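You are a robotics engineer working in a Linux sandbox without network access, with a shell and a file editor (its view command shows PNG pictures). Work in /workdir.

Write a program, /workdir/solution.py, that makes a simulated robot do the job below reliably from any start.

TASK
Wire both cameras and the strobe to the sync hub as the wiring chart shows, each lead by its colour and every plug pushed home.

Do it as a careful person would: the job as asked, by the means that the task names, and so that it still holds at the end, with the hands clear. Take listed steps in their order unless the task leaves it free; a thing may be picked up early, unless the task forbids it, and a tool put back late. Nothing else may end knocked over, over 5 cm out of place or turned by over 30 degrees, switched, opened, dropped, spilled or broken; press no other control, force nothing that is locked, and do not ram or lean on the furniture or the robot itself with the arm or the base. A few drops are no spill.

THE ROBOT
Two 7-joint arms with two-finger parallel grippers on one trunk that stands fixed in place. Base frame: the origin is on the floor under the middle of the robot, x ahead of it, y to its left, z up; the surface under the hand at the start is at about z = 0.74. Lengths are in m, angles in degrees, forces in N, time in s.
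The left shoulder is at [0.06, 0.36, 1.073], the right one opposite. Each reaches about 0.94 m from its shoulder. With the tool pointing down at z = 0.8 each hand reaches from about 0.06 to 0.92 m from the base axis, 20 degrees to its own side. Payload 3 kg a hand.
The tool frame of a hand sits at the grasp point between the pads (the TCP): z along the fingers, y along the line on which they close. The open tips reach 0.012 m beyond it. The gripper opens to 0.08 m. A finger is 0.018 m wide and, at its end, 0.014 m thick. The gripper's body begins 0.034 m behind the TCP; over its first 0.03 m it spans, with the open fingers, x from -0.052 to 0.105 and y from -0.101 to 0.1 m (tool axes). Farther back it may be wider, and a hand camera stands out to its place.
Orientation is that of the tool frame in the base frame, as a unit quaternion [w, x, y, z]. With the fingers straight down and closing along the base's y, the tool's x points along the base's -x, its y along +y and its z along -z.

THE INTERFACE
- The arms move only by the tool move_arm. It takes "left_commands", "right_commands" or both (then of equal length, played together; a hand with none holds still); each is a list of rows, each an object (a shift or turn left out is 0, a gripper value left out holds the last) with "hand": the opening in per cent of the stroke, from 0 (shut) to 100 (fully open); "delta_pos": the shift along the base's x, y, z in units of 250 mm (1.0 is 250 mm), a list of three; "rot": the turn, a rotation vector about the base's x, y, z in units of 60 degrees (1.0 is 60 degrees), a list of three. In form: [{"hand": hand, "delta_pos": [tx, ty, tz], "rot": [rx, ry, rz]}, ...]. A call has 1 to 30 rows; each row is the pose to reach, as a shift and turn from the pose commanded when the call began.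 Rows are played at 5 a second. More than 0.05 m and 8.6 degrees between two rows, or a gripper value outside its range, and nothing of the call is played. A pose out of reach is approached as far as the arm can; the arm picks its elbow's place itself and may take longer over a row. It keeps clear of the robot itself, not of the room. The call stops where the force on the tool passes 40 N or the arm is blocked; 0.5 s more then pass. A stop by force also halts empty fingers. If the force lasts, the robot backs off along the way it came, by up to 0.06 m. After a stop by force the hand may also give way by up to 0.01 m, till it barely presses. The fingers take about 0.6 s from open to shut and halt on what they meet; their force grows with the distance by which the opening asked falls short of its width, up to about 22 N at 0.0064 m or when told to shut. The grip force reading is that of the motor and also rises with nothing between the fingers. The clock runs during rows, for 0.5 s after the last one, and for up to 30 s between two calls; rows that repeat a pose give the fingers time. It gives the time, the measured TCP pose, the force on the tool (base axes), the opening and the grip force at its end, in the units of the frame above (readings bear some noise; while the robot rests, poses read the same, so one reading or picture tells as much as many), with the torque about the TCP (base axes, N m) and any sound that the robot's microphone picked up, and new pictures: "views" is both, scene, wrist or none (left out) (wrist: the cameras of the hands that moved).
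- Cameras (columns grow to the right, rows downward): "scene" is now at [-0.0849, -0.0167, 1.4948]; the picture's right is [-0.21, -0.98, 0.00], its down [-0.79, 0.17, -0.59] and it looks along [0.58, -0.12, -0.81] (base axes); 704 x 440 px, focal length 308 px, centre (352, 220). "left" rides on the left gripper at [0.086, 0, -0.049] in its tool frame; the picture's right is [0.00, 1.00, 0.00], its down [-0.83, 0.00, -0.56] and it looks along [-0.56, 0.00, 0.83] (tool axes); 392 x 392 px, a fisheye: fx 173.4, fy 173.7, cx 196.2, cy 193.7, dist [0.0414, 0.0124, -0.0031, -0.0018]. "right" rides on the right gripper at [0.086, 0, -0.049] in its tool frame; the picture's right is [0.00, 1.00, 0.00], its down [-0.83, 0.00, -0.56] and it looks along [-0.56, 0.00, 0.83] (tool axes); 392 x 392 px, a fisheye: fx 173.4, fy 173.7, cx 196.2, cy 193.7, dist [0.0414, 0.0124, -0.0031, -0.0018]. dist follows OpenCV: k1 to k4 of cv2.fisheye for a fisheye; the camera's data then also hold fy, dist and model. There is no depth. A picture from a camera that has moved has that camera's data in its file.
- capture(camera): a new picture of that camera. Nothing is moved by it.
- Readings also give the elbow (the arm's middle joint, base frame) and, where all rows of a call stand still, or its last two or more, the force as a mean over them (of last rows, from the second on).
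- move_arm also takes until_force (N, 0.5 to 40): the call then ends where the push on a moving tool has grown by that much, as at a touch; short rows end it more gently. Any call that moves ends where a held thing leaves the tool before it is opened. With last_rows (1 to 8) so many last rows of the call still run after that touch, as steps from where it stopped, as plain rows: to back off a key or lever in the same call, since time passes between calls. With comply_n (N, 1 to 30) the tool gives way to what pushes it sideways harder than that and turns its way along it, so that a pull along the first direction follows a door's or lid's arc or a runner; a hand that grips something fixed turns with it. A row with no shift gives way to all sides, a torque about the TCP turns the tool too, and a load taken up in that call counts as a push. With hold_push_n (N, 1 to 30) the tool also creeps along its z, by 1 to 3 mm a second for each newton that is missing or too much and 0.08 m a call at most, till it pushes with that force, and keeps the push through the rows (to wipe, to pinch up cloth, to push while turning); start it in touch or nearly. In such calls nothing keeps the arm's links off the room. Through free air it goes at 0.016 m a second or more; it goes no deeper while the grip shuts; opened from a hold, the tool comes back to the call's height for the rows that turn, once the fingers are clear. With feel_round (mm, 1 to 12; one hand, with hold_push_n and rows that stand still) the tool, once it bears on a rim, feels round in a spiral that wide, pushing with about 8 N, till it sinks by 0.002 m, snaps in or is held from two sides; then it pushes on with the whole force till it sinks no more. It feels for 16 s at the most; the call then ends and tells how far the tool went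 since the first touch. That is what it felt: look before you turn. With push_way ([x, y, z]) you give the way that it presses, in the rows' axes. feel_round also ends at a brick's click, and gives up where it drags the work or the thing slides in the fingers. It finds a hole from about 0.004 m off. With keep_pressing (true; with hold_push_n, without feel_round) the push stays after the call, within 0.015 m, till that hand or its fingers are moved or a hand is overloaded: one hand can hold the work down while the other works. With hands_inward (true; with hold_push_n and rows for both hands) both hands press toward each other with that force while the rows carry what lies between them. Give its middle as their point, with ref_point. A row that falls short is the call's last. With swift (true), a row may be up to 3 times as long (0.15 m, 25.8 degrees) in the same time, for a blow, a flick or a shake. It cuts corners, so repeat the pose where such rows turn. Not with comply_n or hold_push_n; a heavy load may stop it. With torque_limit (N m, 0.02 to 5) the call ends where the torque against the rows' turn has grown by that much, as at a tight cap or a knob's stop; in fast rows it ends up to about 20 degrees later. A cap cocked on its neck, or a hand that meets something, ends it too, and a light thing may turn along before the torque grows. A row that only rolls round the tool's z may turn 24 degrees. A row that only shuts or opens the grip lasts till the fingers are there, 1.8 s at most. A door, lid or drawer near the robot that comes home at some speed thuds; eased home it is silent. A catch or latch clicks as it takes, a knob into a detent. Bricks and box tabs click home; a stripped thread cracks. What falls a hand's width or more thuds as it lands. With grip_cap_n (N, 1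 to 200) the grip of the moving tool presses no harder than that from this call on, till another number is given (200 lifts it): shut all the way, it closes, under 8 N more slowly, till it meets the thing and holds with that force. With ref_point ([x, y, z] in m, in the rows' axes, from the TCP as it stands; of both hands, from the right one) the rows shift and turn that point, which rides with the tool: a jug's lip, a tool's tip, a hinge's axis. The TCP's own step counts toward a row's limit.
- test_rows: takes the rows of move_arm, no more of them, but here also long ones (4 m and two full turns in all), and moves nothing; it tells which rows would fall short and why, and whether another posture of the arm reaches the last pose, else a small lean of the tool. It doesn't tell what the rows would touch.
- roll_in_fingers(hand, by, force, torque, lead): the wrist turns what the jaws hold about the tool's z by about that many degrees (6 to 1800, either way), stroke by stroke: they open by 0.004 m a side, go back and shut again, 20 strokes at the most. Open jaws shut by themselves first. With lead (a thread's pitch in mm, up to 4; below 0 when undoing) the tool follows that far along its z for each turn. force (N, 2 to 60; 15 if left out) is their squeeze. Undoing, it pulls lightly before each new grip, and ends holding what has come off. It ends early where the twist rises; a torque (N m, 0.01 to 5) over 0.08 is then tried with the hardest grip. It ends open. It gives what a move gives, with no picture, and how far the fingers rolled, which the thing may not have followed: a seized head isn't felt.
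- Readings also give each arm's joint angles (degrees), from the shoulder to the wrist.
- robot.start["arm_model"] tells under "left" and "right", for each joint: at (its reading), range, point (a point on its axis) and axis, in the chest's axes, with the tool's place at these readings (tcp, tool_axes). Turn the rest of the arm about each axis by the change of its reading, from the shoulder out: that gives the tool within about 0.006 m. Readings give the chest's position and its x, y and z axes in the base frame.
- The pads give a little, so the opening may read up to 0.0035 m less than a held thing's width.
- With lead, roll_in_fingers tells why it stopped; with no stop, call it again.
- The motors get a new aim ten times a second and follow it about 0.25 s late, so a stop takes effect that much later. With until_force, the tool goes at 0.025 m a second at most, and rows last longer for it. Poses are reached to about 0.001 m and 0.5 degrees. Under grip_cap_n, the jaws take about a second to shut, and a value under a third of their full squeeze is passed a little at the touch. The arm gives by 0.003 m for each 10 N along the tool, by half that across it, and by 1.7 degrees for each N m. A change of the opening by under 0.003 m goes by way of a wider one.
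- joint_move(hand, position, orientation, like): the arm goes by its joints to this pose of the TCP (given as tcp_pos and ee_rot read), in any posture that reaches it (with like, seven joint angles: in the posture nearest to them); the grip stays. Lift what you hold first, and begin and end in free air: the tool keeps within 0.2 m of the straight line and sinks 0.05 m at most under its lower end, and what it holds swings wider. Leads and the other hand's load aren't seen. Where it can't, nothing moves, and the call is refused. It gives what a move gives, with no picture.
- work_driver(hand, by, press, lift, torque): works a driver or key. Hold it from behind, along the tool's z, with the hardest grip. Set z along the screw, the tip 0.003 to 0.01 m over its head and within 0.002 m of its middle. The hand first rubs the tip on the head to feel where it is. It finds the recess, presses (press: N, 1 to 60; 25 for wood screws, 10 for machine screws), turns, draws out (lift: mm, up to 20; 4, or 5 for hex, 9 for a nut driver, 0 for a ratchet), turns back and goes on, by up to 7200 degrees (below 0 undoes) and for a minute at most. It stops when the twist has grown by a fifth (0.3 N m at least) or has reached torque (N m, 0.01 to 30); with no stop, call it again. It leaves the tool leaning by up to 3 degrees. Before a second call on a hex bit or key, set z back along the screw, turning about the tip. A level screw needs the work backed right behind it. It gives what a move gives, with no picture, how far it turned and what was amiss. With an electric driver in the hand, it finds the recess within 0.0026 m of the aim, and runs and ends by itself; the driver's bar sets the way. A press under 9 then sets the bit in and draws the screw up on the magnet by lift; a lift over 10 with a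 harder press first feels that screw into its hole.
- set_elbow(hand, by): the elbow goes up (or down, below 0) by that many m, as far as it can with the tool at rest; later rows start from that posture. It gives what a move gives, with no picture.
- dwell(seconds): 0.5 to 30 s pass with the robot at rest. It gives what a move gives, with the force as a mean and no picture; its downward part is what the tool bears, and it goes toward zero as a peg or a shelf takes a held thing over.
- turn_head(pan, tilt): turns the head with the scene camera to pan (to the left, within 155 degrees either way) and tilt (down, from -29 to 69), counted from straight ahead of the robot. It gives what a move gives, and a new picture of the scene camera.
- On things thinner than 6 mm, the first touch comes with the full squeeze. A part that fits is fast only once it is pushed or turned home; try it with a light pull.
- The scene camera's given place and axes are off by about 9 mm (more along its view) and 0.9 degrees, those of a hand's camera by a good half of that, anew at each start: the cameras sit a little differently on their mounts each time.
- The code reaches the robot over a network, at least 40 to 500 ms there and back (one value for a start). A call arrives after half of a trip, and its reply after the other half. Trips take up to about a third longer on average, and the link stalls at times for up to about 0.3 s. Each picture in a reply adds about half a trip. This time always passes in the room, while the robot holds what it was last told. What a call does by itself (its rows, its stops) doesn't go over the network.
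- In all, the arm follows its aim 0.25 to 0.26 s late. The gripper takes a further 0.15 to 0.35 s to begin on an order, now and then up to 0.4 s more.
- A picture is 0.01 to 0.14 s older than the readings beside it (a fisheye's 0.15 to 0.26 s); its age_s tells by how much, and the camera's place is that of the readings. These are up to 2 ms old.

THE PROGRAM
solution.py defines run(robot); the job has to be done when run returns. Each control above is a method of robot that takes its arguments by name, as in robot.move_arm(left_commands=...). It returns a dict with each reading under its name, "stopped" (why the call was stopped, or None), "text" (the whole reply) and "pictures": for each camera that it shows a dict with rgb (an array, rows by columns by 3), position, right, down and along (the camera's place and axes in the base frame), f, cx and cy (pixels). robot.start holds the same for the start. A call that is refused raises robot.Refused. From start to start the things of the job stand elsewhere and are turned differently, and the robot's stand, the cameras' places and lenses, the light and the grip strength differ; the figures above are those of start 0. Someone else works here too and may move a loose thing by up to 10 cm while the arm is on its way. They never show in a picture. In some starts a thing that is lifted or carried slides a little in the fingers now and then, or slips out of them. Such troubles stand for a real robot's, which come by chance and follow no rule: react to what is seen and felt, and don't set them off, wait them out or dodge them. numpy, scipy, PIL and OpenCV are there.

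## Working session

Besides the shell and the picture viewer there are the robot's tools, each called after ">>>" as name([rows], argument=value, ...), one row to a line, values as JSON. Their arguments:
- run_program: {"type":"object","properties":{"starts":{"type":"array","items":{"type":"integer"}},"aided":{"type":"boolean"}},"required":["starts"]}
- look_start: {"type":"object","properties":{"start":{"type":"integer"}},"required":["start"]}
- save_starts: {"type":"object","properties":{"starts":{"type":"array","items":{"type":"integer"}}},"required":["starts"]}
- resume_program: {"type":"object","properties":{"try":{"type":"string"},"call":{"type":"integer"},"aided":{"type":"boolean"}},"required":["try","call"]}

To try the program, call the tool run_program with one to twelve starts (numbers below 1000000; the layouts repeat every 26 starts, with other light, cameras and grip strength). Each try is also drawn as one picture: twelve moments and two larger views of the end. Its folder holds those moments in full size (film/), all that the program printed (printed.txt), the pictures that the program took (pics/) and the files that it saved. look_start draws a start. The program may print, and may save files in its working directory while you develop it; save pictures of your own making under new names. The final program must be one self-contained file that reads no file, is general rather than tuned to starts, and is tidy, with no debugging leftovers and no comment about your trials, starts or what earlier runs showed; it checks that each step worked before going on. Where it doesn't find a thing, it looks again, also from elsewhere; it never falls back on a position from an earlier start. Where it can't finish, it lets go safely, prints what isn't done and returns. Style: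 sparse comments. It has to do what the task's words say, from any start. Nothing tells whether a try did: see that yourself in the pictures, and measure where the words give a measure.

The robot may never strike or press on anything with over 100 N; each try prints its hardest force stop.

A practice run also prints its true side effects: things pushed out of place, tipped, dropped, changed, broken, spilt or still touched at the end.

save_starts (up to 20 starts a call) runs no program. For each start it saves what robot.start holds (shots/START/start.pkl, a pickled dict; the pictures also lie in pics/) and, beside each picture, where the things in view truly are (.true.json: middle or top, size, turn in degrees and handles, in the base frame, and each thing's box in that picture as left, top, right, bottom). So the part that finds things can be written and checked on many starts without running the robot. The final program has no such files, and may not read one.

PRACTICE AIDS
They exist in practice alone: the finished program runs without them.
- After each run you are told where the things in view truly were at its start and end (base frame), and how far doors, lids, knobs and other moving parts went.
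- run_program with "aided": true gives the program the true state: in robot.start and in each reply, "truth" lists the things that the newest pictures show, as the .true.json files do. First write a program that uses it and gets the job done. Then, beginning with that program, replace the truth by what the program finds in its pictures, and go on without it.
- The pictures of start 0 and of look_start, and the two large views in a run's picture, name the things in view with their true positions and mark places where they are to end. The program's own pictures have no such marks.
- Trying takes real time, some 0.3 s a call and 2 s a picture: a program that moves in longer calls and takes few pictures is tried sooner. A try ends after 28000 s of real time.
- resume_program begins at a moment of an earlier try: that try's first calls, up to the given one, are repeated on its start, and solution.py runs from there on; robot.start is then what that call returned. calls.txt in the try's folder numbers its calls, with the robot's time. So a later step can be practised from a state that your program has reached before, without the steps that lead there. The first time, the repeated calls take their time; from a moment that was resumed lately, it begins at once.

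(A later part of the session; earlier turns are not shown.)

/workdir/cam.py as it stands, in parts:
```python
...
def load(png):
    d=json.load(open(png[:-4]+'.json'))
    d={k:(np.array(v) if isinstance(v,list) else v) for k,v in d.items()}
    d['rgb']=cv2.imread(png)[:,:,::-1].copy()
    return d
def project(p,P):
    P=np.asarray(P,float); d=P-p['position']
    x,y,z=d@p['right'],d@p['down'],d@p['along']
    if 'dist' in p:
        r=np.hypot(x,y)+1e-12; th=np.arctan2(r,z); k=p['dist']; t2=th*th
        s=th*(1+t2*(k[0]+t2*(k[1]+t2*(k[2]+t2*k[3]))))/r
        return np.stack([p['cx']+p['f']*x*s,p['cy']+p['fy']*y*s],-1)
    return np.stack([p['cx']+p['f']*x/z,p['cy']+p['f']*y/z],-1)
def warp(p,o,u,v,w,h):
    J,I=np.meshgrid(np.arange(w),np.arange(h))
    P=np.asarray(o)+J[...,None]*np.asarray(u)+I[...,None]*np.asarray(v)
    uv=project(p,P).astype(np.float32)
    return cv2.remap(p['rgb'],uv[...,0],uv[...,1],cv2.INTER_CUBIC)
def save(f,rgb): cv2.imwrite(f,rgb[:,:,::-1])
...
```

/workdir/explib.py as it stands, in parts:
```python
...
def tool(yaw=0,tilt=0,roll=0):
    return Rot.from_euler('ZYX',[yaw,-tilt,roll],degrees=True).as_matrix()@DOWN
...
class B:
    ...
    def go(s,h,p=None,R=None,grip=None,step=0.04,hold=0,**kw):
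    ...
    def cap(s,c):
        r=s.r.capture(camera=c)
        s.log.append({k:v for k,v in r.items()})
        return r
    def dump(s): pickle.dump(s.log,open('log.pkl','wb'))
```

View /workdir/v/a.png

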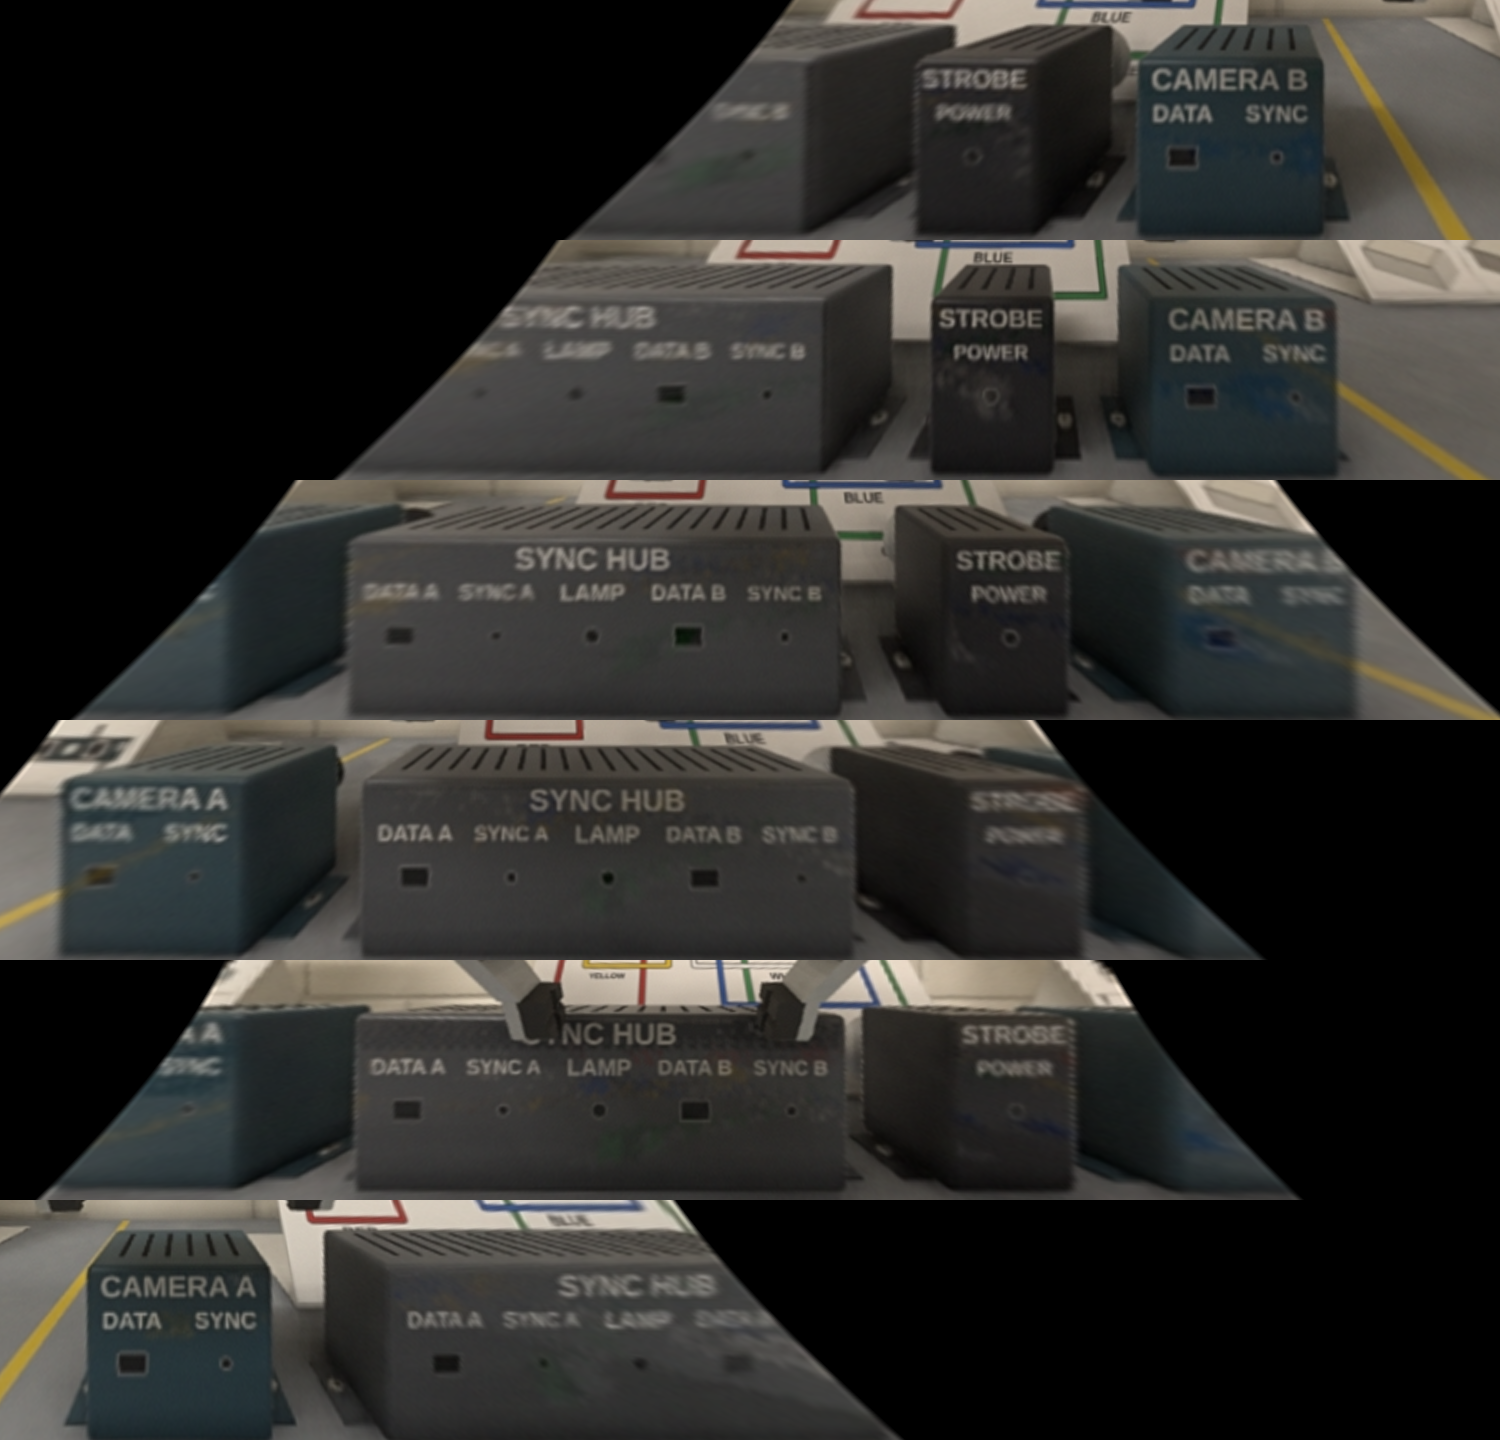

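```bash
cd /workdir; cat > kin.py <<'E'
import numpy as np,pickle
from scipy.spatial.transform import Rotation as Rot
from explib import tool,quat
class Kin:
    def __init__(s,st,h):
        m=st['arm_model'][h]; C=np.array(st['chest axes']).T; c=np.array(st['chest position'])
        s.at=np.array(m['at']); s.lim=np.array(m['range']); s.pt=np.array(m['point'])@C.T+c
        s.ax=np.array(m['axis'])@C.T; s.ax/=np.linalg.norm(s.ax,axis=1)[:,None]
        s.tcp=C@m['tcp']+c; s.R=C@np.array(m['tool_axes']).T
    def fk(s,q):
        Rs=Rot.from_rotvec(s.ax*np.radians(q-s.at)[:,None]).as_matrix()
        R=np.eye(3);t=np.zeros(3);P=[];A=[]
        for i in range(7):
            P.append(R@s.pt[i]+t);A.append(R@s.ax[i])
            t=t+R@(s.pt[i]-Rs[i]@s.pt[i]);R=R@Rs[i]
        p=R@s.tcp+t;P=np.array(P);A=np.array(A)
        return p,R@s.R,np.vstack([np.cross(A,p-P).T,A.T]),P
    def ik(s,p,R,q,n=60,fix=None):
        q=np.array(q,float)
        for _ in range(n):
            a,B,J,_p=s.fk(q)
            e=np.r_[p-a,Rot.from_matrix(R@B.T).as_rotvec()]
            if np.linalg.norm(e)<1e-4: break
            if fix is not None: J=J.copy();J[:,fix]=0
            d=np.degrees(J.T@np.linalg.solve(J@J.T+1e-4*np.eye(6),e))
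            d*=min(1,15/np.abs(d).max())
            q=np.clip(q+d,s.lim[:,0],s.lim[:,1])
        return q,np.linalg.norm(e)
E
python3 - <<'E'
from kin import *
import json
np.set_printoptions(precision=0,suppress=True,linewidth=150)
st=pickle.load(open('shots/0/start.pkl','rb'))
k=Kin(st,'right')
for tilt in (0,15):
  for p in ([0.3,-0.3,.752],[0.4,-0.3,.752],[0.53,-0.39,.78],[0.53,-0.2,.78],[0.53,0,.78],[0.68,-0.35,.78],[0.68,0,.78],[0.3,0,.752],[0.3,0.2,.752]):
    print(tilt,p)
    for j5 in (-90,-45,0,45,90):
        az=np.degrees(np.arctan2(p[1]+.36,p[0]-.06))
        q,e=k.ik(np.array(p),tool(0,tilt),[az,25,0,125,j5,20,az],fix=4)
        a,B,J,P=k.fk(q); J=J.copy();J[3:]*=.3
        print('   ',q,'e%.3f'%e,'smin %.3f'%np.linalg.svd(J)[1][-1],P[3]*100)
for i in list(range(26)):
    T={}
    for c in ('scene','left','right'):
        for x in json.load(open(f'shots/{i}/pics/000_{c}.true.json'))['things']:
            if 'plug' in x['name']: T[(x['name'],tuple(x['centre']))]=x
    print(i,len(T),[(x['name'][:3],x['foot_top_z'],x['tilt']) for x in T.values() if x['foot_top_z'][1]>0.756 or x['tilt']<86 or (x['name'][:3] in('red','blu') and x['foot_top_z'][1]>0.755)])
E
```

```text
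0 [0.3, -0.3, 0.752]
    [ 29.  18. -32. 164. -90. -10.  88.] e0.016 smin 0.000 [ 23. -32. 135.]
    [ 36.  20. -33. 174. -45. -15.  49.] e0.000 smin 0.045 [ 23. -29. 134.]
    [ 14.  16.  -0. 174.   0. -14.  14.] e0.062 smin 0.063 [ 22. -32. 135.]
    [ -8.  20.  33. 174.  45. -15. -21.] e0.000 smin 0.045 [ 24. -34. 134.]
    [ -1.  19.  32. 164.  90. -10. -60.] e0.015 smin 0.000 [ 23. -32. 135.]
0 [0.4, -0.3, 0.752]
    [-68.  44.  58. 153. -90.  36.  70.] e0.000 smin 0.094 [ 22. -57. 127.]
    [ -4.  20.   3. 159. -45.   2.  44.] e0.000 smin 0.038 [ 25. -37. 134.]
    [ 10.  19.  -0. 162.   0.  -1.  10.] e0.000 smin 0.059 [ 24. -33. 134.]
    [ 24.  20.  -3. 159.  45.   2. -24.] e0.000 smin 0.038 [ 23. -29. 134.]
    [ 88.  44. -58. 153.  90.  36. -50.] e0.000 smin 0.094 [ 14. -11. 127.]
0 [0.53, -0.39, 0.78]
    [-84.  75.  73. 134. -90.  67.  48.] e0.000 smin 0.157 [ 17. -66. 113.]
    [-46.  29.  35. 138. -45.  24.  28.] e0.000 smin 0.090 [ 24. -48. 132.]
    [ -4.  23.  -0. 141.   0.  16.  -4.] e0.000 smin 0.090 [ 26. -37. 133.]
    [ 38.  29. -35. 138.  45.  24. -36.] e0.000 smin 0.090 [ 26. -26. 132.]
    [ 77.  75. -73. 134.  90.  67. -55.] e0.000 smin 0.157 [ 21.  -8. 113.]
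0 [0.53, -0.2, 0.78]
    [-59.  77.  74. 129. -90.  70.  69.] e0.000 smin 0.159 [ 29. -59. 112.]
    [-23.  32.  36. 133. -45.  27.  50.] e0.000 smin 0.100 [ 29. -40. 130.]
    [ 19.  25.  -0. 137.   0.  19.  19.] e0.000 smin 0.099 [ 26. -29. 132.]
    [ 61.  32. -36. 133.  45.  27. -13.] e0.000 smin 0.100 [ 21. -19. 130.]
    [ 96.  77. -74. 129.  90.  70. -31.] e0.000 smin 0.159 [ 10.  -4. 112.]
0 [0.53, 0, 0.78]
    [-29.  85.  77. 110. -90.  76.  81.] e0.000 smin 0.152 [ 38. -44. 108.]
    [ -2.  44.  38. 114. -45.  38.  66.] e0.000 smin 0.127 [ 33. -32. 125.]
    [ 37.  35.  -0. 117.   0.  28.  37.] e0.000 smin 0.134 [ 26. -21. 129.]
    [ 76.  44. -39. 114.  45.  38.   9.] e0.000 smin 0.127 [ 17. -11. 125.]
    [104.  85. -77. 110.  90.  76.  -6.] e0.000 smin 0.152 [  6.  -3. 108.]
0 [0.68, -0.35, 0.78]
    [-61.  87.  78. 104. -90.  77.  42.] e0.000 smin 0.147 [ 28. -60. 107.]
    [-37.  48.  39. 107. -45.  41.  29.] e0.000 smin 0.127 [ 31. -48. 124.]
    [  1.  38.  -0. 110.   0.  32.   1.] e0.000 smin 0.135 [ 32. -36. 127.]
    [ 38.  48. -39. 107.  45.  41. -27.] e0.000 smin 0.127 [ 31. -23. 124.]
    [ 63.  87. -78. 104.  90.  77. -40.] e0.000 smin 0.147 [ 27. -11. 107.]
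0 [0.68, 0, 0.78]
    [-17.  92.  81.  78. -90.  81.  62.] e0.000 smin 0.112 [ 39. -37. 105.]
    [  0.  62.  40.  81. -45.  54.  52.] e0.000 smin 0.103 [ 37. -31. 117.]
    [30. 52. -0. 83.  0. 45. 30.] e0.000 smin 0.103 [ 32. -21. 120.]
    [ 60.  62. -40.  81.  45.  54.   8.] e0.000 smin 0.103 [ 26. -12. 117.]
    [ 77.  92. -81.  78.  90.  81.  -1.] e0.000 smin 0.112 [ 21.  -7. 105.]
0 [0.3, 0, 0.752]
    [-23.  64.  65. 139. -90.  55. 111.] e0.000 smin 0.139 [ 37. -41. 118.]
    [ 26.  28.  22. 144. -45.  14.  90.] e0.000 smin 0.069 [ 24. -24. 132.]
    [ 56.  24.  -0. 147.   0.   9.  56.] e0.000 smin 0.081 [ 17. -19. 133.]
    [ 87.  28. -22. 144.  45.  14.  23.] e0.000 smin 0.069 [ 10. -15. 132.]
    [135.  64. -65. 139.  90.  55.   2.] e0.000 smin 0.139 [-10. -10. 118.]
0 [0.3, 0.2, 0.752]
    [  4.  86.  73. 105. -90.  73. 109.] e0.000 smin 0.147 [ 37. -26. 107.]
    [ 32.  49.  35. 109. -45.  37.  95.] e0.000 smin 0.124 [ 27. -17. 123.]
    [ 67.  41.  -0. 111.   0.  28.  67.] e0.000 smin 0.138 [ 17. -11. 126.]
    [101.  49. -35. 109.  45.  37.  39.] e0.000 smin 0.124 [  5.  -7. 123.]
    [129.  86. -73. 105.  90.  73.  25.] e0.000 smin 0.147 [ -8.  -6. 107.]
15 [0.3, -0.3, 0.752]
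    [ 125.    8. -127.  174.  -90.   -5.   89.] e0.108 smin 0.006 [ 12. -33. 139.]
    [ 82.  57. -61. 174. -45. -33.  75.] e0.407 smin 0.066 [ 17.  -9. 121.]
    [ 31.  30. -11. 174.   0. -33.  22.] e0.081 smin 0.093 [ 26. -26. 131.]
    [-34.  47.  54. 174.  45. -33. -31.] e0.407 smin 0.067 [ 32. -45. 125.]
    [ 27.  -5.  17. 174.  90.  -8. -46.] e0.103 smin 0.000 [  9. -32. 139.]
15 [0.4, -0.3, 0.752]
    [ 41.  12. -42. 154. -90.  -7.  91.] e0.094 smin 0.007 [ 19. -32. 137.]
    [ 55.  38. -49. 163. -45. -33.  60.] e0.028 smin 0.076 [ 25. -20. 129.]
    [ 21.  26.  -8. 167.   0. -27.  14.] e0.000 smin 0.086 [ 26. -30. 132.]
    [-21.  34.  40. 163.  45. -33. -32.] e0.028 smin 0.072 [ 29. -39. 130.]
    [ 17.  14.  10. 153.  90.  -9. -64.] e0.070 smin 0.004 [ 20. -30. 136.]
15 [0.53, -0.39, 0.78]
    [-54.  33.  37. 138. -90.  13.  65.] e0.000 smin 0.053 [ 23. -51. 130.]
    [ -8.  25.  -4. 145. -45.  -7.  33.] e0.000 smin 0.037 [ 26. -40. 133.]
    [ -7.  24.   3. 149.   0.  -8.  -5.] e0.000 smin 0.062 [ 26. -38. 133.]
    [ -5.  25.  10. 145.  45.  -7. -42.] e0.000 smin 0.038 [ 27. -37. 133.]
    [ 43.  31. -35. 138.  90.  13. -74.] e0.000 smin 0.053 [ 26. -24. 131.]
15 [0.53, -0.2, 0.78]
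    [-36.  38.  46. 135. -90.  27.  86.] e0.000 smin 0.082 [ 29. -45. 129.]
    [ 23.  26. -10. 141. -45.  -1.  60.] e0.000 smin 0.044 [ 26. -29. 132.]
    [ 34.  26. -13. 144.   0.  -4.  23.] e0.000 smin 0.069 [ 25. -26. 132.]
    [ 44.  28. -15. 141.  45.  -1. -14.] e0.000 smin 0.046 [ 23. -22. 131.]
    [ 86.  49. -55. 135.  90.  27. -40.] e0.000 smin 0.083 [ 14. -10. 125.]
15 [0.53, 0, 0.78]
    [-20.  59.  60. 117. -90.  51.  94.] e0.000 smin 0.133 [ 36. -39. 120.]
    [ 29.  34.   6. 121. -45.  17.  76.] e0.000 smin 0.082 [ 27. -23. 129.]
    [ 57.  35. -18. 124.   0.  11.  44.] e0.000 smin 0.101 [ 21. -17. 128.]
    [ 80.  43. -36. 121.  45.  17.  11.] e0.000 smin 0.092 [ 15. -11. 126.]
    [108.  78. -69. 117.  90.  51.  -7.] e0.000 smin 0.133 [  3.  -4. 111.]
15 [0.68, -0.35, 0.78]
    [-59.  66.  61. 113. -90.  46.  52.] e0.000 smin 0.123 [ 28. -58. 116.]
    [-22.  40.  19. 117. -45.  14.  34.] e0.000 smin 0.081 [ 31. -43. 127.]
    [  1.  37.  -0. 120.   0.   8.   1.] e0.000 smin 0.096 [ 31. -35. 128.]
    [ 25.  40. -20. 117.  45.  14. -32.] e0.000 smin 0.081 [ 31. -27. 127.]
    [ 61.  67. -62. 113.  90.  46. -50.] e0.000 smin 0.123 [ 27. -13. 116.]
15 [0.68, 0, 0.78]
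    [-17.  76.  64.  89. -90.  60.  73.] e0.000 smin 0.127 [ 38. -38. 111.]
    [ 12.  51.  21.  92. -45.  32.  61.] e0.000 smin 0.110 [ 34. -27. 121.]
    [ 41.  49. -11.  95.   0.  24.  35.] e0.000 smin 0.125 [ 29. -18. 122.]
    [ 66.  59. -39.  92.  45.  32.   8.] e0.000 smin 0.112 [ 23. -10. 118.]
    [ 85.  89. -75.  89.  90.  60.  -4.] e0.000 smin 0.126 [ 17.  -5. 106.]
15 [0.3, 0, 0.752]
    [ 12.  32.  38. 141. -90.  29. 119.] e0.189 smin 0.086 [ 27. -27. 130.]
    [ 83.  28. -29. 147. -45.  -0. 104.] e0.000 smin 0.053 [ 12. -15. 132.]
    [ 92.  30. -29. 151.   0.  -3.  68.] e0.000 smin 0.085 [  9. -14. 131.]
    [100.  33. -27. 147.  45.  -0.  32.] e0.000 smin 0.054 [  6. -12. 130.]
    [135.  57. -56. 141.  90.  29.   5.] e0.000 smin 0.087 [-10. -11. 121.]
15 [0.3, 0.2, 0.752]
    [ 14.  67.  60. 108. -90.  63. 119.] e0.017 smin 0.144 [ 34. -21. 116.]
    [ 58.  41.   9. 112. -45.  28. 105.] e0.000 smin 0.107 [ 19. -13. 126.]
    [ 91.  43. -22. 115.   0.  20.  75.] e0.000 smin 0.130 [  9.  -9. 125.]
    [115.  55. -44. 112.  45.  28.  45.] e0.000 smin 0.117 [ -1.  -7. 120.]
    [137.  93. -74. 108.  90.  63.  30.] e0.000 smin 0.143 [-12.  -9. 104.]
0 10 []
1 10 []
2 10 []
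3 10 [('red', [0.739, 0.757], 85)]
4 10 []
5 10 []
6 10 []
7 10 []
8 10 []
9 10 []
10 10 []
11 10 []
12 10 []
13 10 []
14 10 []
15 10 [('whi', [0.737, 0.757], 87)]
16 10 []
17 10 []
18 10 []
19 10 []
20 10 []
21 10 []
22 10 []
23 10 []
24 10 [('gre', [0.822, 0.846], 102)]
25 10 []
```

```bash
cd /workdir; cat explib.py > solution.py; cat >> solution.py <<'E'
def run(robot):
    b=B(robot)
    b.go('left',[0.45,0.5,1.05])
    def J(h): return np.round(b.last[h+'_joint angles']).tolist()
    for h,o in (('right','left'),('left','right')):
        ys=(-0.37,-0.22,-0.08,0.05) if h=='right' else (0.17,0.05,-0.08,-0.2)
        b.go(h,[0.5,ys[0],0.9],tool(0,0))
        for y in ys:
            b.go(h,[0.52,y,0.85],tool(0,8),hold=2); b.cap(h); print(h,J(h))
        for yaw in (-55,55):
            y=-0.1 if h=='right' else 0.0
            b.go(h,[0.5,y,0.87],tool(yaw,5),hold=2); b.cap(h); print(h,J(h))
        b.go(h,[0.45,y,0.82],tool(0,8),hold=2); b.cap(h); print(h,J(h))
        if h=='right':
            for tilt in (0,5,10,15):
                b.go(h,[0.5,-0.05,0.781],tool(0,tilt),grip=15,hold=2)
                r=b.go(h,[0.56,-0.05,0.781],until_force=3); print('tilt',tilt,r['right_tcp_pos'],r['right_force'],r['right_torque'],J(h))
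            b.go(h,[0.5,-0.05,0.781]); b.go(h,[0.45,-0.05,0.9],tool(0,0))
            rows=[dict(hand=15,delta_pos=[0,0,0],rot=[0,0,a]) for a in (1,2,3,4)]
            r=robot.test_rows(right_commands=rows); print(r)
            rows=[dict(hand=15,delta_pos=[-a,-a,-.5],rot=[0,0,0]) for a in (.3,.6,1)]
            r=robot.test_rows(right_commands=rows); print(r)
            b.go(h,None,tool(90,0));b.go(h,None,tool(180,0))
            for tilt in (10,15,20,30):
                b.go(h,[0.46,-0.05,0.87],tool(180,-tilt),hold=2); b.cap(h)
                b.go(h,[0.46,-0.05,0.781],tool(180,-tilt),hold=2); b.cap(h)
                r=b.go(h,[0.56,-0.05,0.781],until_force=3); print('rev tilt',tilt,r['right_tcp_pos'],r['right_force'],r['right_torque'],J(h))
                b.go(h,[0.45,-0.05,0.79])
            b.go(h,[0.45,-0.05,0.9],tool(180,0)); b.go(h,[0.45,-0.5,1.0],tool(90,0))
    b.dump()
E
```

```text
(no output)
```

>>> run_program(starts=[0], aided=true)

```text
start 0: the program ran to its end; ended at 102 s after 71 calls; force stops 0; side effects: none; picture: runs/005_start0/film.png
truly, at the start (base frame, m): red lead middle [0.305, -0.132, 0.743]; red plug middle [0.294, 0.041, 0.747], turned 4.0 degrees; red plug middle [0.316, -0.305, 0.747], turned -176.0 degrees; green lead middle [0.434, -0.247, 0.744]; green plug middle [0.507, -0.057, 0.746], turned -22.0 degrees; green plug middle [0.382, -0.443, 0.746], turned 165.0 degrees; white lead middle [0.421, -0.067, 0.744]; white plug middle [0.371, 0.112, 0.746], turned 16.0 degrees; white plug middle [0.496, -0.236, 0.747], turned -147.0 degrees; blue lead middle [0.451, -0.217, 0.743]; blue plug middle [0.421, -0.02, 0.747], turned -9.0 degrees; blue plug middle [0.497, -0.415, 0.747], turned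 -174.0 degrees; yellow lead middle [0.441, 0.007, 0.744]; yellow plug middle [0.464, 0.179, 0.746], turned -6.0 degrees; yellow plug middle [0.387, -0.157, 0.746], turned 151.0 degrees; wiring chart middle [0.749, -0.148, 0.873], turned -90.0 degrees
truly, at the end (base frame, m): red lead middle [0.305, -0.132, 0.743]; red plug middle [0.294, 0.041, 0.747], turned 4.0 degrees; red plug middle [0.316, -0.305, 0.747], turned -176.0 degrees; green lead middle [0.434, -0.247, 0.744]; green plug middle [0.507, -0.057, 0.746], turned -22.0 degrees; green plug middle [0.382, -0.443, 0.746], turned 165.0 degrees; white lead middle [0.421, -0.067, 0.744]; white plug middle [0.371, 0.112, 0.746], turned 16.0 degrees; white plug middle [0.496, -0.236, 0.747], turned -147.0 degrees; blue lead middle [0.451, -0.217, 0.743]; blue plug middle [0.421, -0.02, 0.747], turned -9.0 degrees; blue plug middle [0.497, -0.415, 0.747], turned -174.0 degrees; yellow lead middle [0.441, 0.007, 0.744]; yellow plug middle [0.464, 0.179, 0.746], turned -6.0 degrees; yellow plug middle [0.387, -0.157, 0.746], turned 151.0 degrees; motion logger middle [0.385, -0.57, 0.748], turned -10.0 degrees
494, -0.392, 0.747], [0.494, -0.392, 0.747], [0.418, -0.043, 0.748]], 'top_z': 0.748}, {'name': 'blue plug', 'centre': [0.421, -0.02, 0.747], 'size': [0.016, 0.014, 0.051], 'yaw': -9.0, 'tilt': 88, 'foot_top_z': [0.74, 0.755]}, {'name': 'blue plug', 'centre': [0.497, -0.415, 0.747], 'size': [0.016, 0.014, 0.051], 'yaw': -174.0, 'tilt': 90, 'foot_top_z': [0.74, 0.754]}, {'name': 'yellow lead', 'centre': [0.441, 0.007, 0.744], 'corners': [[0.399, -0.135, 0.747], [0.399, -0.135, 0.747], [0.461, 0.155, 0.746], [0.461, 0.155, 0.746]], 'top_z': 0.748}, {'name': 'yellow plug', 'centre': [0.464, 0.179, 0.746], 'size':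 [0.012, 0.012, 0.052], 'yaw': -6.0, 'tilt': 90, 'foot_top_z': [0.738, 0.754]}, {'name': 'yellow plug', 'centre': [0.387, -0.157, 0.746], 'size': [0.012, 0.012, 0.052], 'yaw': 151.0, 'tilt': 88, 'foot_top_z': [0.737, 0.756]}, {'name': 'camera module', 'centre': [0.415, 0.435, 0.761], 'size': [0.036, 0.036, 0.042], 'yaw': -76.0, 'tilt': 0, 'foot_top_z': [0.74, 0.782]}], 'pictures': {}}
STOP stopped in row 3 (right hand): the force on the tool changed by as much as was asked; the commanded pose now lies on the row's line, as far along as the tool got
rev tilt 10 [0.5342, -0.0503, 0.7815] [-2.1, -0.1, 0.4] [0.0, -0.08, 0.03] [28.0, 31.0, 4.0, 127.0, -27.0, 15.0, -124.0]
STOP stopped in row 3 (right hand): the force on the tool changed by as much as was asked; the commanded pose now lies on the row's line, as far along as the tool got
rev tilt 15 [0.5331, -0.0503, 0.7811] [-0.1, -1.1, 0.0] [0.01, -0.01, 0.01] [32.0, 31.0, -2.0, 128.0, -39.0, 11.0, -112.0]
STOP stopped in row 3 (right hand): the force on the tool changed by as much as was asked; the commanded pose now lies on the row's line, as far along as the tool got
rev tilt 20 [0.5324, -0.0493, 0.7811] [0.3, 1.0, -0.3] [0.0, 0.0, 0.03] [38.0, 32.0, -9.0, 127.0, -53.0, 6.0, -96.0]
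STOP stopped in row 3 (right hand): the force on the tool changed by as much as was asked; the commanded pose now lies on the row's line, as far along as the tool got
rev tilt 30 [0.5311, -0.051, 0.7797] [-1.7, -1.5, 1.0] [0.02, 0.02, -0.02] [55.0, 35.0, -26.0, 123.0, -88.0, 2.0, -56.0]
left [31.0, 13.0, -8.0, 143.0, -4.0, 17.0, 27.0]
left [42.0, 20.0, -8.0, 131.0, -4.0, 23.0, 39.0]
left [50.0, 31.0, -6.0, 112.0, -5.0, 32.0, 50.0]
left [55.0, 44.0, -4.0, 88.0, -5.0, 43.0, 56.0]
left [28.0, 20.0, 11.0, 127.0, -5.0, 29.0, -13.0]
left [52.0, 21.0, -11.0, 123.0, -1.0, 36.0, 97.0]
left [48.0, 22.0, -5.0, 134.0, -11.0, 18.0, 54.0]
```

```bash
cd /workdir; cat runs/005*/printed.txt
```

```text
right [-1.0, 9.0, -0.0, 150.0, 1.0, 13.0, -2.0]
right [16.0, 11.0, -0.0, 146.0, -8.0, 15.0, 24.0]
right [30.0, 18.0, 2.0, 134.0, -13.0, 21.0, 42.0]
right [39.0, 28.0, 3.0, 117.0, -14.0, 30.0, 53.0]
right [40.0, 13.0, -8.0, 136.0, -6.0, 31.0, 91.0]
right [18.0, 12.0, 12.0, 138.0, -1.0, 25.0, -25.0]
right [41.0, 15.0, -7.0, 147.0, -12.0, 12.0, 45.0]
STOP stopped in row 2 (right hand): the force on the tool changed by as much as was asked; the commanded pose now lies on the row's line, as far along as the tool got
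tilt 0 [0.526, -0.0504, 0.7805] [0.2, 0.5, 0.3] [-0.04, 0.0, 0.01] [32.0, 31.0, 2.0, 124.0, -2.0, 25.0, 35.0]
STOP stopped in row 2 (right hand): the force on the tool changed by as much as was asked; the commanded pose now lies on the row's line, as far along as the tool got
tilt 5 [0.5304, -0.0496, 0.781] [-1.0, 0.6, 0.9] [0.0, -0.01, -0.03] [35.0, 31.0, -2.0, 126.0, -6.0, 19.0, 39.0]
STOP stopped in row 2 (right hand): the force on the tool changed by as much as was asked; the commanded pose now lies on the row's line, as far along as the tool got
tilt 10 [0.5334, -0.0504, 0.781] [-0.7, 0.3, 0.0] [0.0, -0.01, 0.0] [40.0, 31.0, -6.0, 128.0, -9.0, 14.0, 43.0]
STOP stopped in row 2 (right hand): the force on the tool changed by as much as was asked; the commanded pose now lies on the row's line, as far along as the tool got
tilt 15 [0.5332, -0.05, 0.7811] [-0.9, 0.3, 0.1] [-0.02, -0.01, 0.01] [48.0, 32.0, -14.0, 130.0, -13.0, 7.0, 49.0]
{'stopped': None, 'text': 'every row is in reach', 'every row is in reach': '', 'truth': [{'name': 'red lead', 'centre': [0.305, -0.132, 0.743], 'corners': [[0.295, 0.018, 0.747], [0.314, -0.282, 0.747], [0.314, -0.282, 0.747], [0.295, 0.018, 0.747]], 'top_z': 0.747}, {'name': 'red plug', 'centre': [0.294, 0.041, 0.747], 'size': [0.016, 0.014, 0.051], 'yaw': 4.0, 'tilt': 90, 'foot_top_z': [0.74, 0.754]}, {'name': 'red plug', 'centre': [0.316, -0.305, 0.747], 'size': [0.016, 0.014, 0.051], 'yaw': -176.0, 'tilt': 90, 'foot_top_z': [0.74, 0.754]}, {'name': 'green lead', 'centre': [0.434, -0.247, 0.744], 'corners': [[0.388, -0.42, 0.746], [0.388, -0.42, 0.746], [0.498, -0.08, 0.746], [0.498, -0.08, 0.746]], 'top_z': 0.746}, {'name': 'green plug', 'centre': [0.507, -0.057, 0.746], 'size': [0.012, 0.012, 0.052], 'yaw': -22.0, 'tilt': 90, 'foot_top_z':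 [0.739, 0.753]}, {'name': 'green plug', 'centre': [0.382, -0.443, 0.746], 'size': [0.012, 0.012, 0.052], 'yaw': 165.0, 'tilt': 90, 'foot_top_z': [0.739, 0.753]}, {'name': 'white lead', 'centre': [0.421, -0.067, 0.744], 'corners': [[0.377, 0.091, 0.746], [0.484, -0.217, 0.748], [0.484, -0.217, 0.748], [0.377, 0.091, 0.746]], 'top_z': 0.748}, {'name': 'white plug', 'centre': [0.371, 0.112, 0.746], 'size': [0.013, 0.013, 0.048], 'yaw': 16.0, 'tilt': 90, 'foot_top_z': [0.739, 0.754]}, {'name': 'white plug', 'centre': [0.496, -0.236, 0.747], 'size': [0.013, 0.013, 0.048], 'yaw': -147.0, 'tilt': 87, 'foot_top_z': [0.738, 0.756]}, {'name': 'blue lead', 'centre': [0.451, -0.217, 0.743], 'corners': [[0.418, -0.043, 0.748], [0.494, -0.392, 0.747], [0.494, -0.392, 0.747], [0.418, -0.043, 0.748]], 'top_z': 0.748}, {'name': 'blue plug', 'centre': [0.421, -0.02, 0.747], 'size': [0.016, 0.014, 0.051], 'yaw': -9.0, 'tilt': 88, 'foot_top_z': [0.74, 0.755]}, {'name': 'blue plug', 'centre': [0.497, -0.415, 0.747], 'size': [0.016, 0.014, 0.051], 'yaw': -174.0, 'tilt': 90, 'foot_top_z': [0.74, 0.754]}, {'name': 'yellow lead', 'centre': [0.441, 0.007, 0.744], 'corners': [[0.399, -0.135, 0.747], [0.399, -0.135, 0.747], [0.461, 0.155, 0.746], [0.461, 0.155, 0.746]], 'top_z': 0.748}, {'name': 'yellow plug', 'centre': [0.464, 0.179, 0.746], 'size': [0.012, 0.012, 0.052], 'yaw': -6.0, 'tilt': 90, 'foot_top_z': [0.738, 0.754]}, {'name': 'yellow plug', 'centre': [0.387, -0.157, 0.746], 'size': [0.012, 0.012, 0.052], 'yaw': 151.0, 'tilt': 88, 'foot_top_z': [0.737, 0.756]}, {'name': 'camera module', 'centre': [0.415, 0.435, 0.761], 'size': [0.036, 0.036, 0.042], 'yaw': -76.0, 'tilt': 0, 'foot_top_z': [0.74, 0.782]}], 'pictures': {}}
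{'stopped': None, 'text': 'right hand would fall short: row 3 (row 3: joint 4, 6 at its end (1 is at the shoulder); short by 0.06 m and 0.0 degrees; no clear posture reaches the last pose from here; it does with the tool turned by [0.0, 30.0, 0.0] degrees about the base axes)', 'right hand would fall short': 'row 3 (row 3: joint 4, 6 at its end (1 is at the shoulder); short by 0.06 m and 0.0 degrees; no clear posture reaches the last pose from here; it does with the tool turned by [0.0, 30.0, 0.0] degrees about the base axes)', 'truth': [{'name': 'red lead', 'centre': [0.305, -0.132, 0.743], 'corners': [[0.295, 0.018, 0.747], [0.314, -0.282, 0.747], [0.314, -0.282, 0.747], [0.295, 0.018, 0.747]], 'top_z': 0.747}, {'name': 'red plug', 'centre': [0.294, 0.041, 0.747], 'size': [0.016, 0.014, 0.051], 'yaw': 4.0, 'tilt': 90, 'foot_top_z': [0.74, 0.754]}, {'name': 'red plug', 'centre': [0.316, -0.305, 0.747], 'size': [0.016, 0.014, 0.051], 'yaw': -176.0, 'tilt': 90, 'foot_top_z': [0.74, 0.754]}, {'name': 'green lead', 'centre': [0.434, -0.247, 0.744], 'corners': [[0.388, -0.42, 0.746], [0.388, -0.42, 0.746], [0.498, -0.08, 0.746], [0.498, -0.08, 0.746]], 'top_z': 0.746}, {'name': 'green plug', 'centre': [0.507, -0.057, 0.746], 'size': [0.012, 0.012, 0.052], 'yaw': -22.0, 'tilt': 90, 'foot_top_z': [0.739, 0.753]}, {'name': 'green plug', 'centre': [0.382, -0.443, 0.746], 'size': [0.012, 0.012, 0.052], 'yaw': 165.0, 'tilt': 90, 'foot_top_z': [0.739, 0.753]}, {'name': 'white lead', 'centre': [0.421, -0.067, 0.744], 'corners': [[0.377, 0.091, 0.746], [0.484, -0.217, 0.748], [0.484, -0.217, 0.748], [0.377, 0.091, 0.746]], 'top_z': 0.748}, {'name': 'white plug', 'centre': [0.371, 0.112, 0.746], 'size': [0.013, 0.013, 0.048], 'yaw': 16.0, 'tilt': 90, 'foot_top_z': [0.739, 0.754]}, {'name':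 'white plug', 'centre': [0.496, -0.236, 0.747], 'size': [0.013, 0.013, 0.048], 'yaw': -147.0, 'tilt': 87, 'foot_top_z': [0.738, 0.756]}, {'name': 'blue lead', 'centre': [0.451, -0.217, 0.743], 'corners': [[0.418, -0.043, 0.748], [0.494, -0.392, 0.747], [0.494, -0.392, 0.747], [0.418, -0.043, 0.748]], 'top_z': 0.748}, {'name': 'blue plug', 'centre': [0.421, -0.02, 0.747], 'size': [0.016, 0.014, 0.051], 'yaw': -9.0, 'tilt': 88, 'foot_top_z': [0.74, 0.755]}, {'name': 'blue plug', 'centre': [0.497, -0.415, 0.747], 'size': [0.016, 0.014, 0.051], 'yaw': -174.0, 'tilt': 90, 'foot_top_z': [0.74, 0.754]}, {'name': 'yellow lead', 'centre': [0.441, 0.007, 0.744], 'corners': [[0.399, -0.135, 0.747], [0.399, -0.135, 0.747], [0.461, 0.155, 0.746], [0.461, 0.155, 0.746]], 'top_z': 0.748}, {'name': 'yellow plug', 'centre': [0.464, 0.179, 0.746], 'size': [0.012, 0.012, 0.052], 'yaw': -6.0, 'tilt': 90, 'foot_top_z': [0.738, 0.754]}, {'name': 'yellow plug', 'centre': [0.387, -0.157, 0.746], 'size': [0.012, 0.012, 0.052], 'yaw': 151.0, 'tilt': 88, 'foot_top_z': [0.737, 0.756]}, {'name': 'camera module', 'centre': [0.415, 0.435, 0.761], 'size': [0.036, 0.036, 0.042], 'yaw': -76.0, 'tilt': 0, 'foot_top_z': [0.74, 0.782]}], 'pictures': {}}
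STOP stopped in row 3 (right hand): the force on the tool changed by as much as was asked; the commanded pose now lies on the row's line, as far along as the tool got
rev tilt 10 [0.5342, -0.0503, 0.7815] [-2.1, -0.1, 0.4] [0.0, -0.08, 0.03] [28.0, 31.0, 4.0, 127.0, -27.0, 15.0, -124.0]
STOP stopped in row 3 (right hand): the force on the tool changed by as much as was asked; the commanded pose now lies on the row's line, as far along as the tool got
rev tilt 15 [0.5331, -0.0503, 0.7811] [-0.1, -1.1, 0.0] [0.01, -0.01, 0.01] [32.0, 31.0, -2.0, 128.0, -39.0, 11.0, -112.0]
STOP stopped in row 3 (right hand): the force on the tool changed by as much as was asked; the commanded pose now lies on the row's line, as far along as the tool got
rev tilt 20 [0.5324, -0.0493, 0.7811] [0.3, 1.0, -0.3] [0.0, 0.0, 0.03] [38.0, 32.0, -9.0, 127.0, -53.0, 6.0, -96.0]
STOP stopped in row 3 (right hand): the force on the tool changed by as much as was asked; the commanded pose now lies on the row's line, as far along as the tool got
rev tilt 30 [0.5311, -0.051, 0.7797] [-1.7, -1.5, 1.0] [0.02, 0.02, -0.02] [55.0, 35.0, -26.0, 123.0, -88.0, 2.0, -56.0]
left [31.0, 13.0, -8.0, 143.0, -4.0, 17.0, 27.0]
left [42.0, 20.0, -8.0, 131.0, -4.0, 23.0, 39.0]
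left [50.0, 31.0, -6.0, 112.0, -5.0, 32.0, 50.0]
left [55.0, 44.0, -4.0, 88.0, -5.0, 43.0, 56.0]
left [28.0, 20.0, 11.0, 127.0, -5.0, 29.0, -13.0]
left [52.0, 21.0, -11.0, 123.0, -1.0, 36.0, 97.0]
left [48.0, 22.0, -5.0, 134.0, -11.0, 18.0, 54.0]
```

```bash
cd /workdir; cat > cal0.py <<'E'
from cam import *
import glob
from scipy.spatial.transform import Rotation as Rot
from scipy.optimize import least_squares
fs=sorted(glob.glob('runs/005_start0/pics/*.png'))+sorted(glob.glob('runs/004_start0/pics/*.png'))
V=[(f,load(f)) for f in fs if 'scene' not in f and '/000' not in f]
def fix(p,c):
    A=np.array([p['right'],p['down'],p['along']]).T
    A=Rot.from_matrix(A).as_matrix()
    q=dict(p);q['position']=p['position']+A@c[:3];B=A@Rot.from_rotvec(c[3:]).as_matrix()
    q['right'],q['down'],q['along']=B.T;return q
def rigpt(r,u,w):
    u=np.asarray(u,float);w=np.asarray(w,float)
    return np.stack([r[0]+u*np.sin(r[2]),r[1]-u*np.cos(r[2]),0.775+w+0*u],-1)
S=.0004;U0=-.29;W0=.05;NW=int(.68/S);NH=int(.07/S)
def rect(p,r):
    J,I=np.meshgrid(np.arange(NW),np.arange(NH));P=rigpt(r,U0+J*S,W0-I*S)
    uv=project(p,P).astype(np.float32)
    g=cv2.remap(p['rgb'],uv[...,0],uv[...,1],cv2.INTER_CUBIC).astype(np.float32).mean(-1)
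    d=P-p['position'];n=np.linalg.norm(d,axis=-1)
    ok=(np.hypot(uv[...,0]-196,uv[...,1]-194)<190)&(uv[...,1]<305)&~((uv[...,1]>235)&(abs(uv[...,0]-196)>50)&(abs(uv[...,0]-196)<140))
    res=n/173/(d[...,0]/n).clip(.01)
    return g,ok*(res<.0022)/res**3*1e-9
def bp(g): g=np.log(g+15);return cv2.GaussianBlur(g,(0,0),1.2)-cv2.GaussianBlur(g,(0,0),8)
x=np.zeros(15);x[12:]=[.546,-.0512,0]
cam=lambda f,p,x:fix(p,x[:6] if 'left' in f else x[6:12])
feats=[(u,w) for u in (-.23,-.185,-.09,-.045,0,.045,.09,.196,.292,.337) for w in (0,.02)]+[(u,.036) for u in(-.225,-.19,-.02,.02,.196,.295,.33)]
for it in range(9):
    RS=[rect(cam(f,p,x),x[12:]) for f,p in V]
    ws=[w*(1 if it>2 or 'right' in f else .01) for (g,w),(f,p) in zip(RS,V)]
    if it<2:
        pw=[w**3 for w in ws]
    else: pw=ws
    T=sum(bp(g)*w for (g,_),w in zip(RS,pw))/(sum(pw)+1e-12); T=T.astype(np.float32)
    obs=[]
    for k,(g,w) in enumerate(RS):
        b=bp(g)
        for u,z in feats:
            j=int((u-U0)/S);i=int((W0-z)/S);a=45 if z else 25;h=17;m=25 if it<3 else 5
            if w[i-h:i+h,j-a:j+a].min()<=0 or i-h<0: continue
            bb=cv2.copyMakeBorder(b,30,30,30,30,cv2.BORDER_REPLICATE)
            c=cv2.matchTemplate(bb[i-h-m+30:i+h+m+31,j-a-m+30:j+a+m+31],T[i-h:i+h+1,j-a:j+a+1],cv2.TM_CCOEFF_NORMED)
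            y0,x0=np.unravel_index(c.argmax(),c.shape)
            if c.max()<.7 or min(y0,x0)==0 or max(y0,x0)==2*m: continue
            dx=.5*(c[y0,x0-1]-c[y0,x0+1])/(c[y0,x0-1]+c[y0,x0+1]-2*c[y0,x0]);dy=.5*(c[y0-1,x0]-c[y0+1,x0])/(c[y0-1,x0]+c[y0+1,x0]-2*c[y0,x0])
            obs.append((k,feats.index((u,z)),project(cam(*V[k],x),rigpt(x[12:],U0+(j+x0-m+dx)*S,W0-(i+y0-m+dy)*S))))
    F0=np.array(feats)
    def res(y):
        F=F0+y[15:].reshape(-1,2);cs=[cam(f,p,y) for f,p in V];P=rigpt(y[12:15],F[:,0],F[:,1])
        return np.r_[np.concatenate([project(cs[k],P[n])-uv for k,n,uv in obs]),y[15:]/.01,y[:12]/.05]
    s=least_squares(res,np.r_[x,np.zeros(F0.size)],loss='soft_l1',f_scale=.2,x_scale=.001);x=s.x[:15]
    print(len(obs),np.median(abs(s.fun[:2*len(obs)])).round(3),np.round(x*1000,1))
G=sum(g*w for (g,_),w in zip(RS,ws))/(sum(ws)+1e-12)
np.savez('cal0.npz',x=x,G=G,T=T)
G=np.clip(G*1.8,0,255).astype(np.uint8)
cv2.imwrite('v/a.png',cv2.resize(np.vstack([G[:,:850],G[:,850:]]),None,fx=2,fy=2,interpolation=cv2.INTER_CUBIC))
E
time python3 cal0.py
```

```text
144 0.117 [ 7.000e-01  1.200e+00 -6.000e+00 -6.100e+00  1.010e+01 -3.000e-01
 -5.000e-01 -2.000e+00 -2.800e+00 -1.010e+01  2.000e-01 -2.700e+00
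  5.446e+02 -5.120e+01 -3.000e-01]
171 0.117 [ 7.000e-01  1.300e+00 -6.000e+00 -5.400e+00  1.040e+01 -3.000e-01
 -6.000e-01 -2.000e+00 -2.800e+00 -1.020e+01  9.000e-01 -2.900e+00
  5.446e+02 -5.110e+01 -1.000e-01]
171 0.118 [ 7.000e-01  1.400e+00 -6.000e+00 -5.300e+00  1.030e+01 -3.000e-01
 -6.000e-01 -2.000e+00 -2.800e+00 -1.010e+01  1.100e+00 -2.900e+00
  5.446e+02 -5.090e+01 -1.000e-01]
172 0.12 [ 7.000e-01  1.300e+00 -6.000e+00 -5.500e+00  1.030e+01 -4.000e-01
 -6.000e-01 -2.000e+00 -2.800e+00 -1.010e+01  1.000e+00 -3.000e+00
  5.446e+02 -5.070e+01 -1.000e-01]
172 0.12 [ 7.000e-01  1.300e+00 -6.000e+00 -5.500e+00  1.030e+01 -4.000e-01
 -6.000e-01 -1.900e+00 -2.800e+00 -1.000e+01  1.000e+00 -3.000e+00
  5.446e+02 -5.050e+01 -1.000e-01]
172 0.12 [ 7.000e-01  1.300e+00 -6.000e+00 -5.500e+00  1.030e+01 -4.000e-01
 -6.000e-01 -1.900e+00 -2.800e+00 -1.010e+01  1.000e+00 -3.000e+00
  5.446e+02 -5.020e+01 -1.000e-01]
171 0.12 [ 7.000e-01  1.300e+00 -6.000e+00 -5.500e+00  1.030e+01 -4.000e-01
 -6.000e-01 -2.000e+00 -2.800e+00 -1.010e+01  1.000e+00 -3.000e+00
  5.446e+02 -5.000e+01 -1.000e-01]
172 0.121 [ 7.000e-01  1.400e+00 -6.000e+00 -5.300e+00  1.030e+01 -4.000e-01
 -6.000e-01 -2.000e+00 -2.800e+00 -1.010e+01  9.000e-01 -3.000e+00
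  5.446e+02 -4.980e+01 -1.000e-01]
172 0.121 [ 7.000e-01  1.300e+00 -6.000e+00 -5.300e+00  1.030e+01 -3.000e-01
 -6.000e-01 -2.000e+00 -2.800e+00 -1.010e+01  9.000e-01 -2.900e+00
  5.446e+02 -4.960e+01 -1.000e-01]
real	2m47.273s
user	2m50.158s
sys	0m2.898s
```

View /workdir/v/a.png

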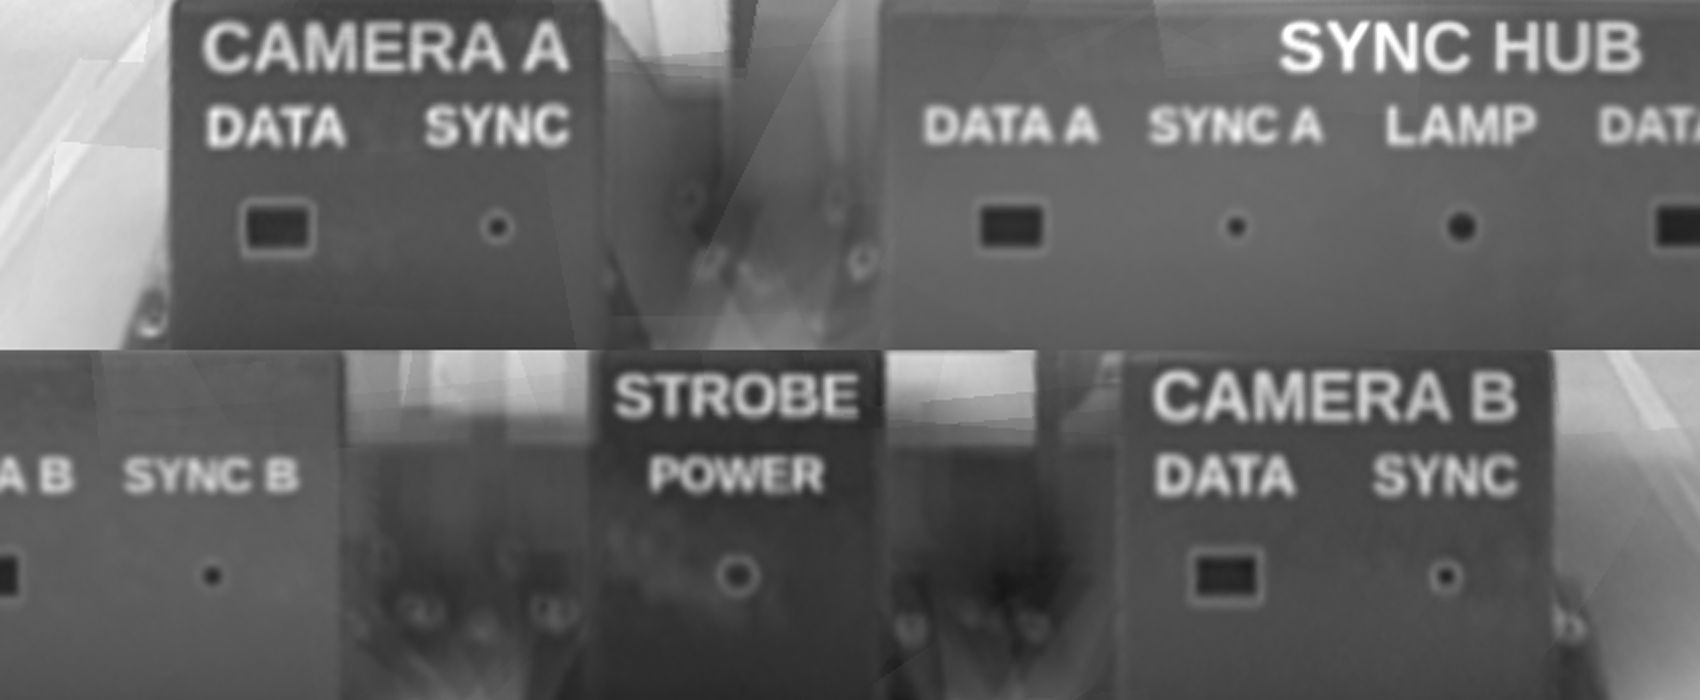

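```bash
cd /workdir; cat >> cam.py <<'E'
from scipy.spatial.transform import Rotation as Rot
def fix(p,c):
    A=Rot.from_matrix(np.array([p['right'],p['down'],p['along']]).T).as_matrix()
    q=dict(p);q['position']=p['position']+A@c[:3];B=A@Rot.from_rotvec(c[3:]).as_matrix()
    q['right'],q['down'],q['along']=B.T;return q
E
python3 - <<'E'
from cam import *
x=np.load('cal0.npz')['x']
D='runs/004_start0/pics/'
ims=[]
for f,c,yaw in [('030_left',[.464,.179,.746],-6),('028_left',[.464,.179,.746],-6),('030_left',[.371,.112,.7465],16),('032_left',[.371,.112,.7465],16),('032_left',[.294,.041,.747],4),('006_right',[.497,-.415,.747],-174),('015_right',[.507,-.057,.746],-22),('008_right',[.496,-.236,.747],-147)]:
    p=fix(load(D+f+'.png'),x[:6] if 'left' in f else x[6:12])
    a=np.radians(yaw+90);d=np.array([np.cos(a),np.sin(a),0]);n=np.array([d[1],-d[0],0])
    im=warp(p,np.array(c)-.04*d-.015*n,d*.0001,n*.0001,800,300).copy()
    for k in range(0,800,20): cv2.line(im,(k,0),(k,20 if k%100==0 else 8),(255,0,255))
    cv2.drawMarker(im,(400,150),(0,255,255))
    ims.append(im)
save('v/a.png',np.vstack([np.hstack(ims[i:i+2]) for i in (0,2,4,6)]))
E
```

```text
(no output)
```

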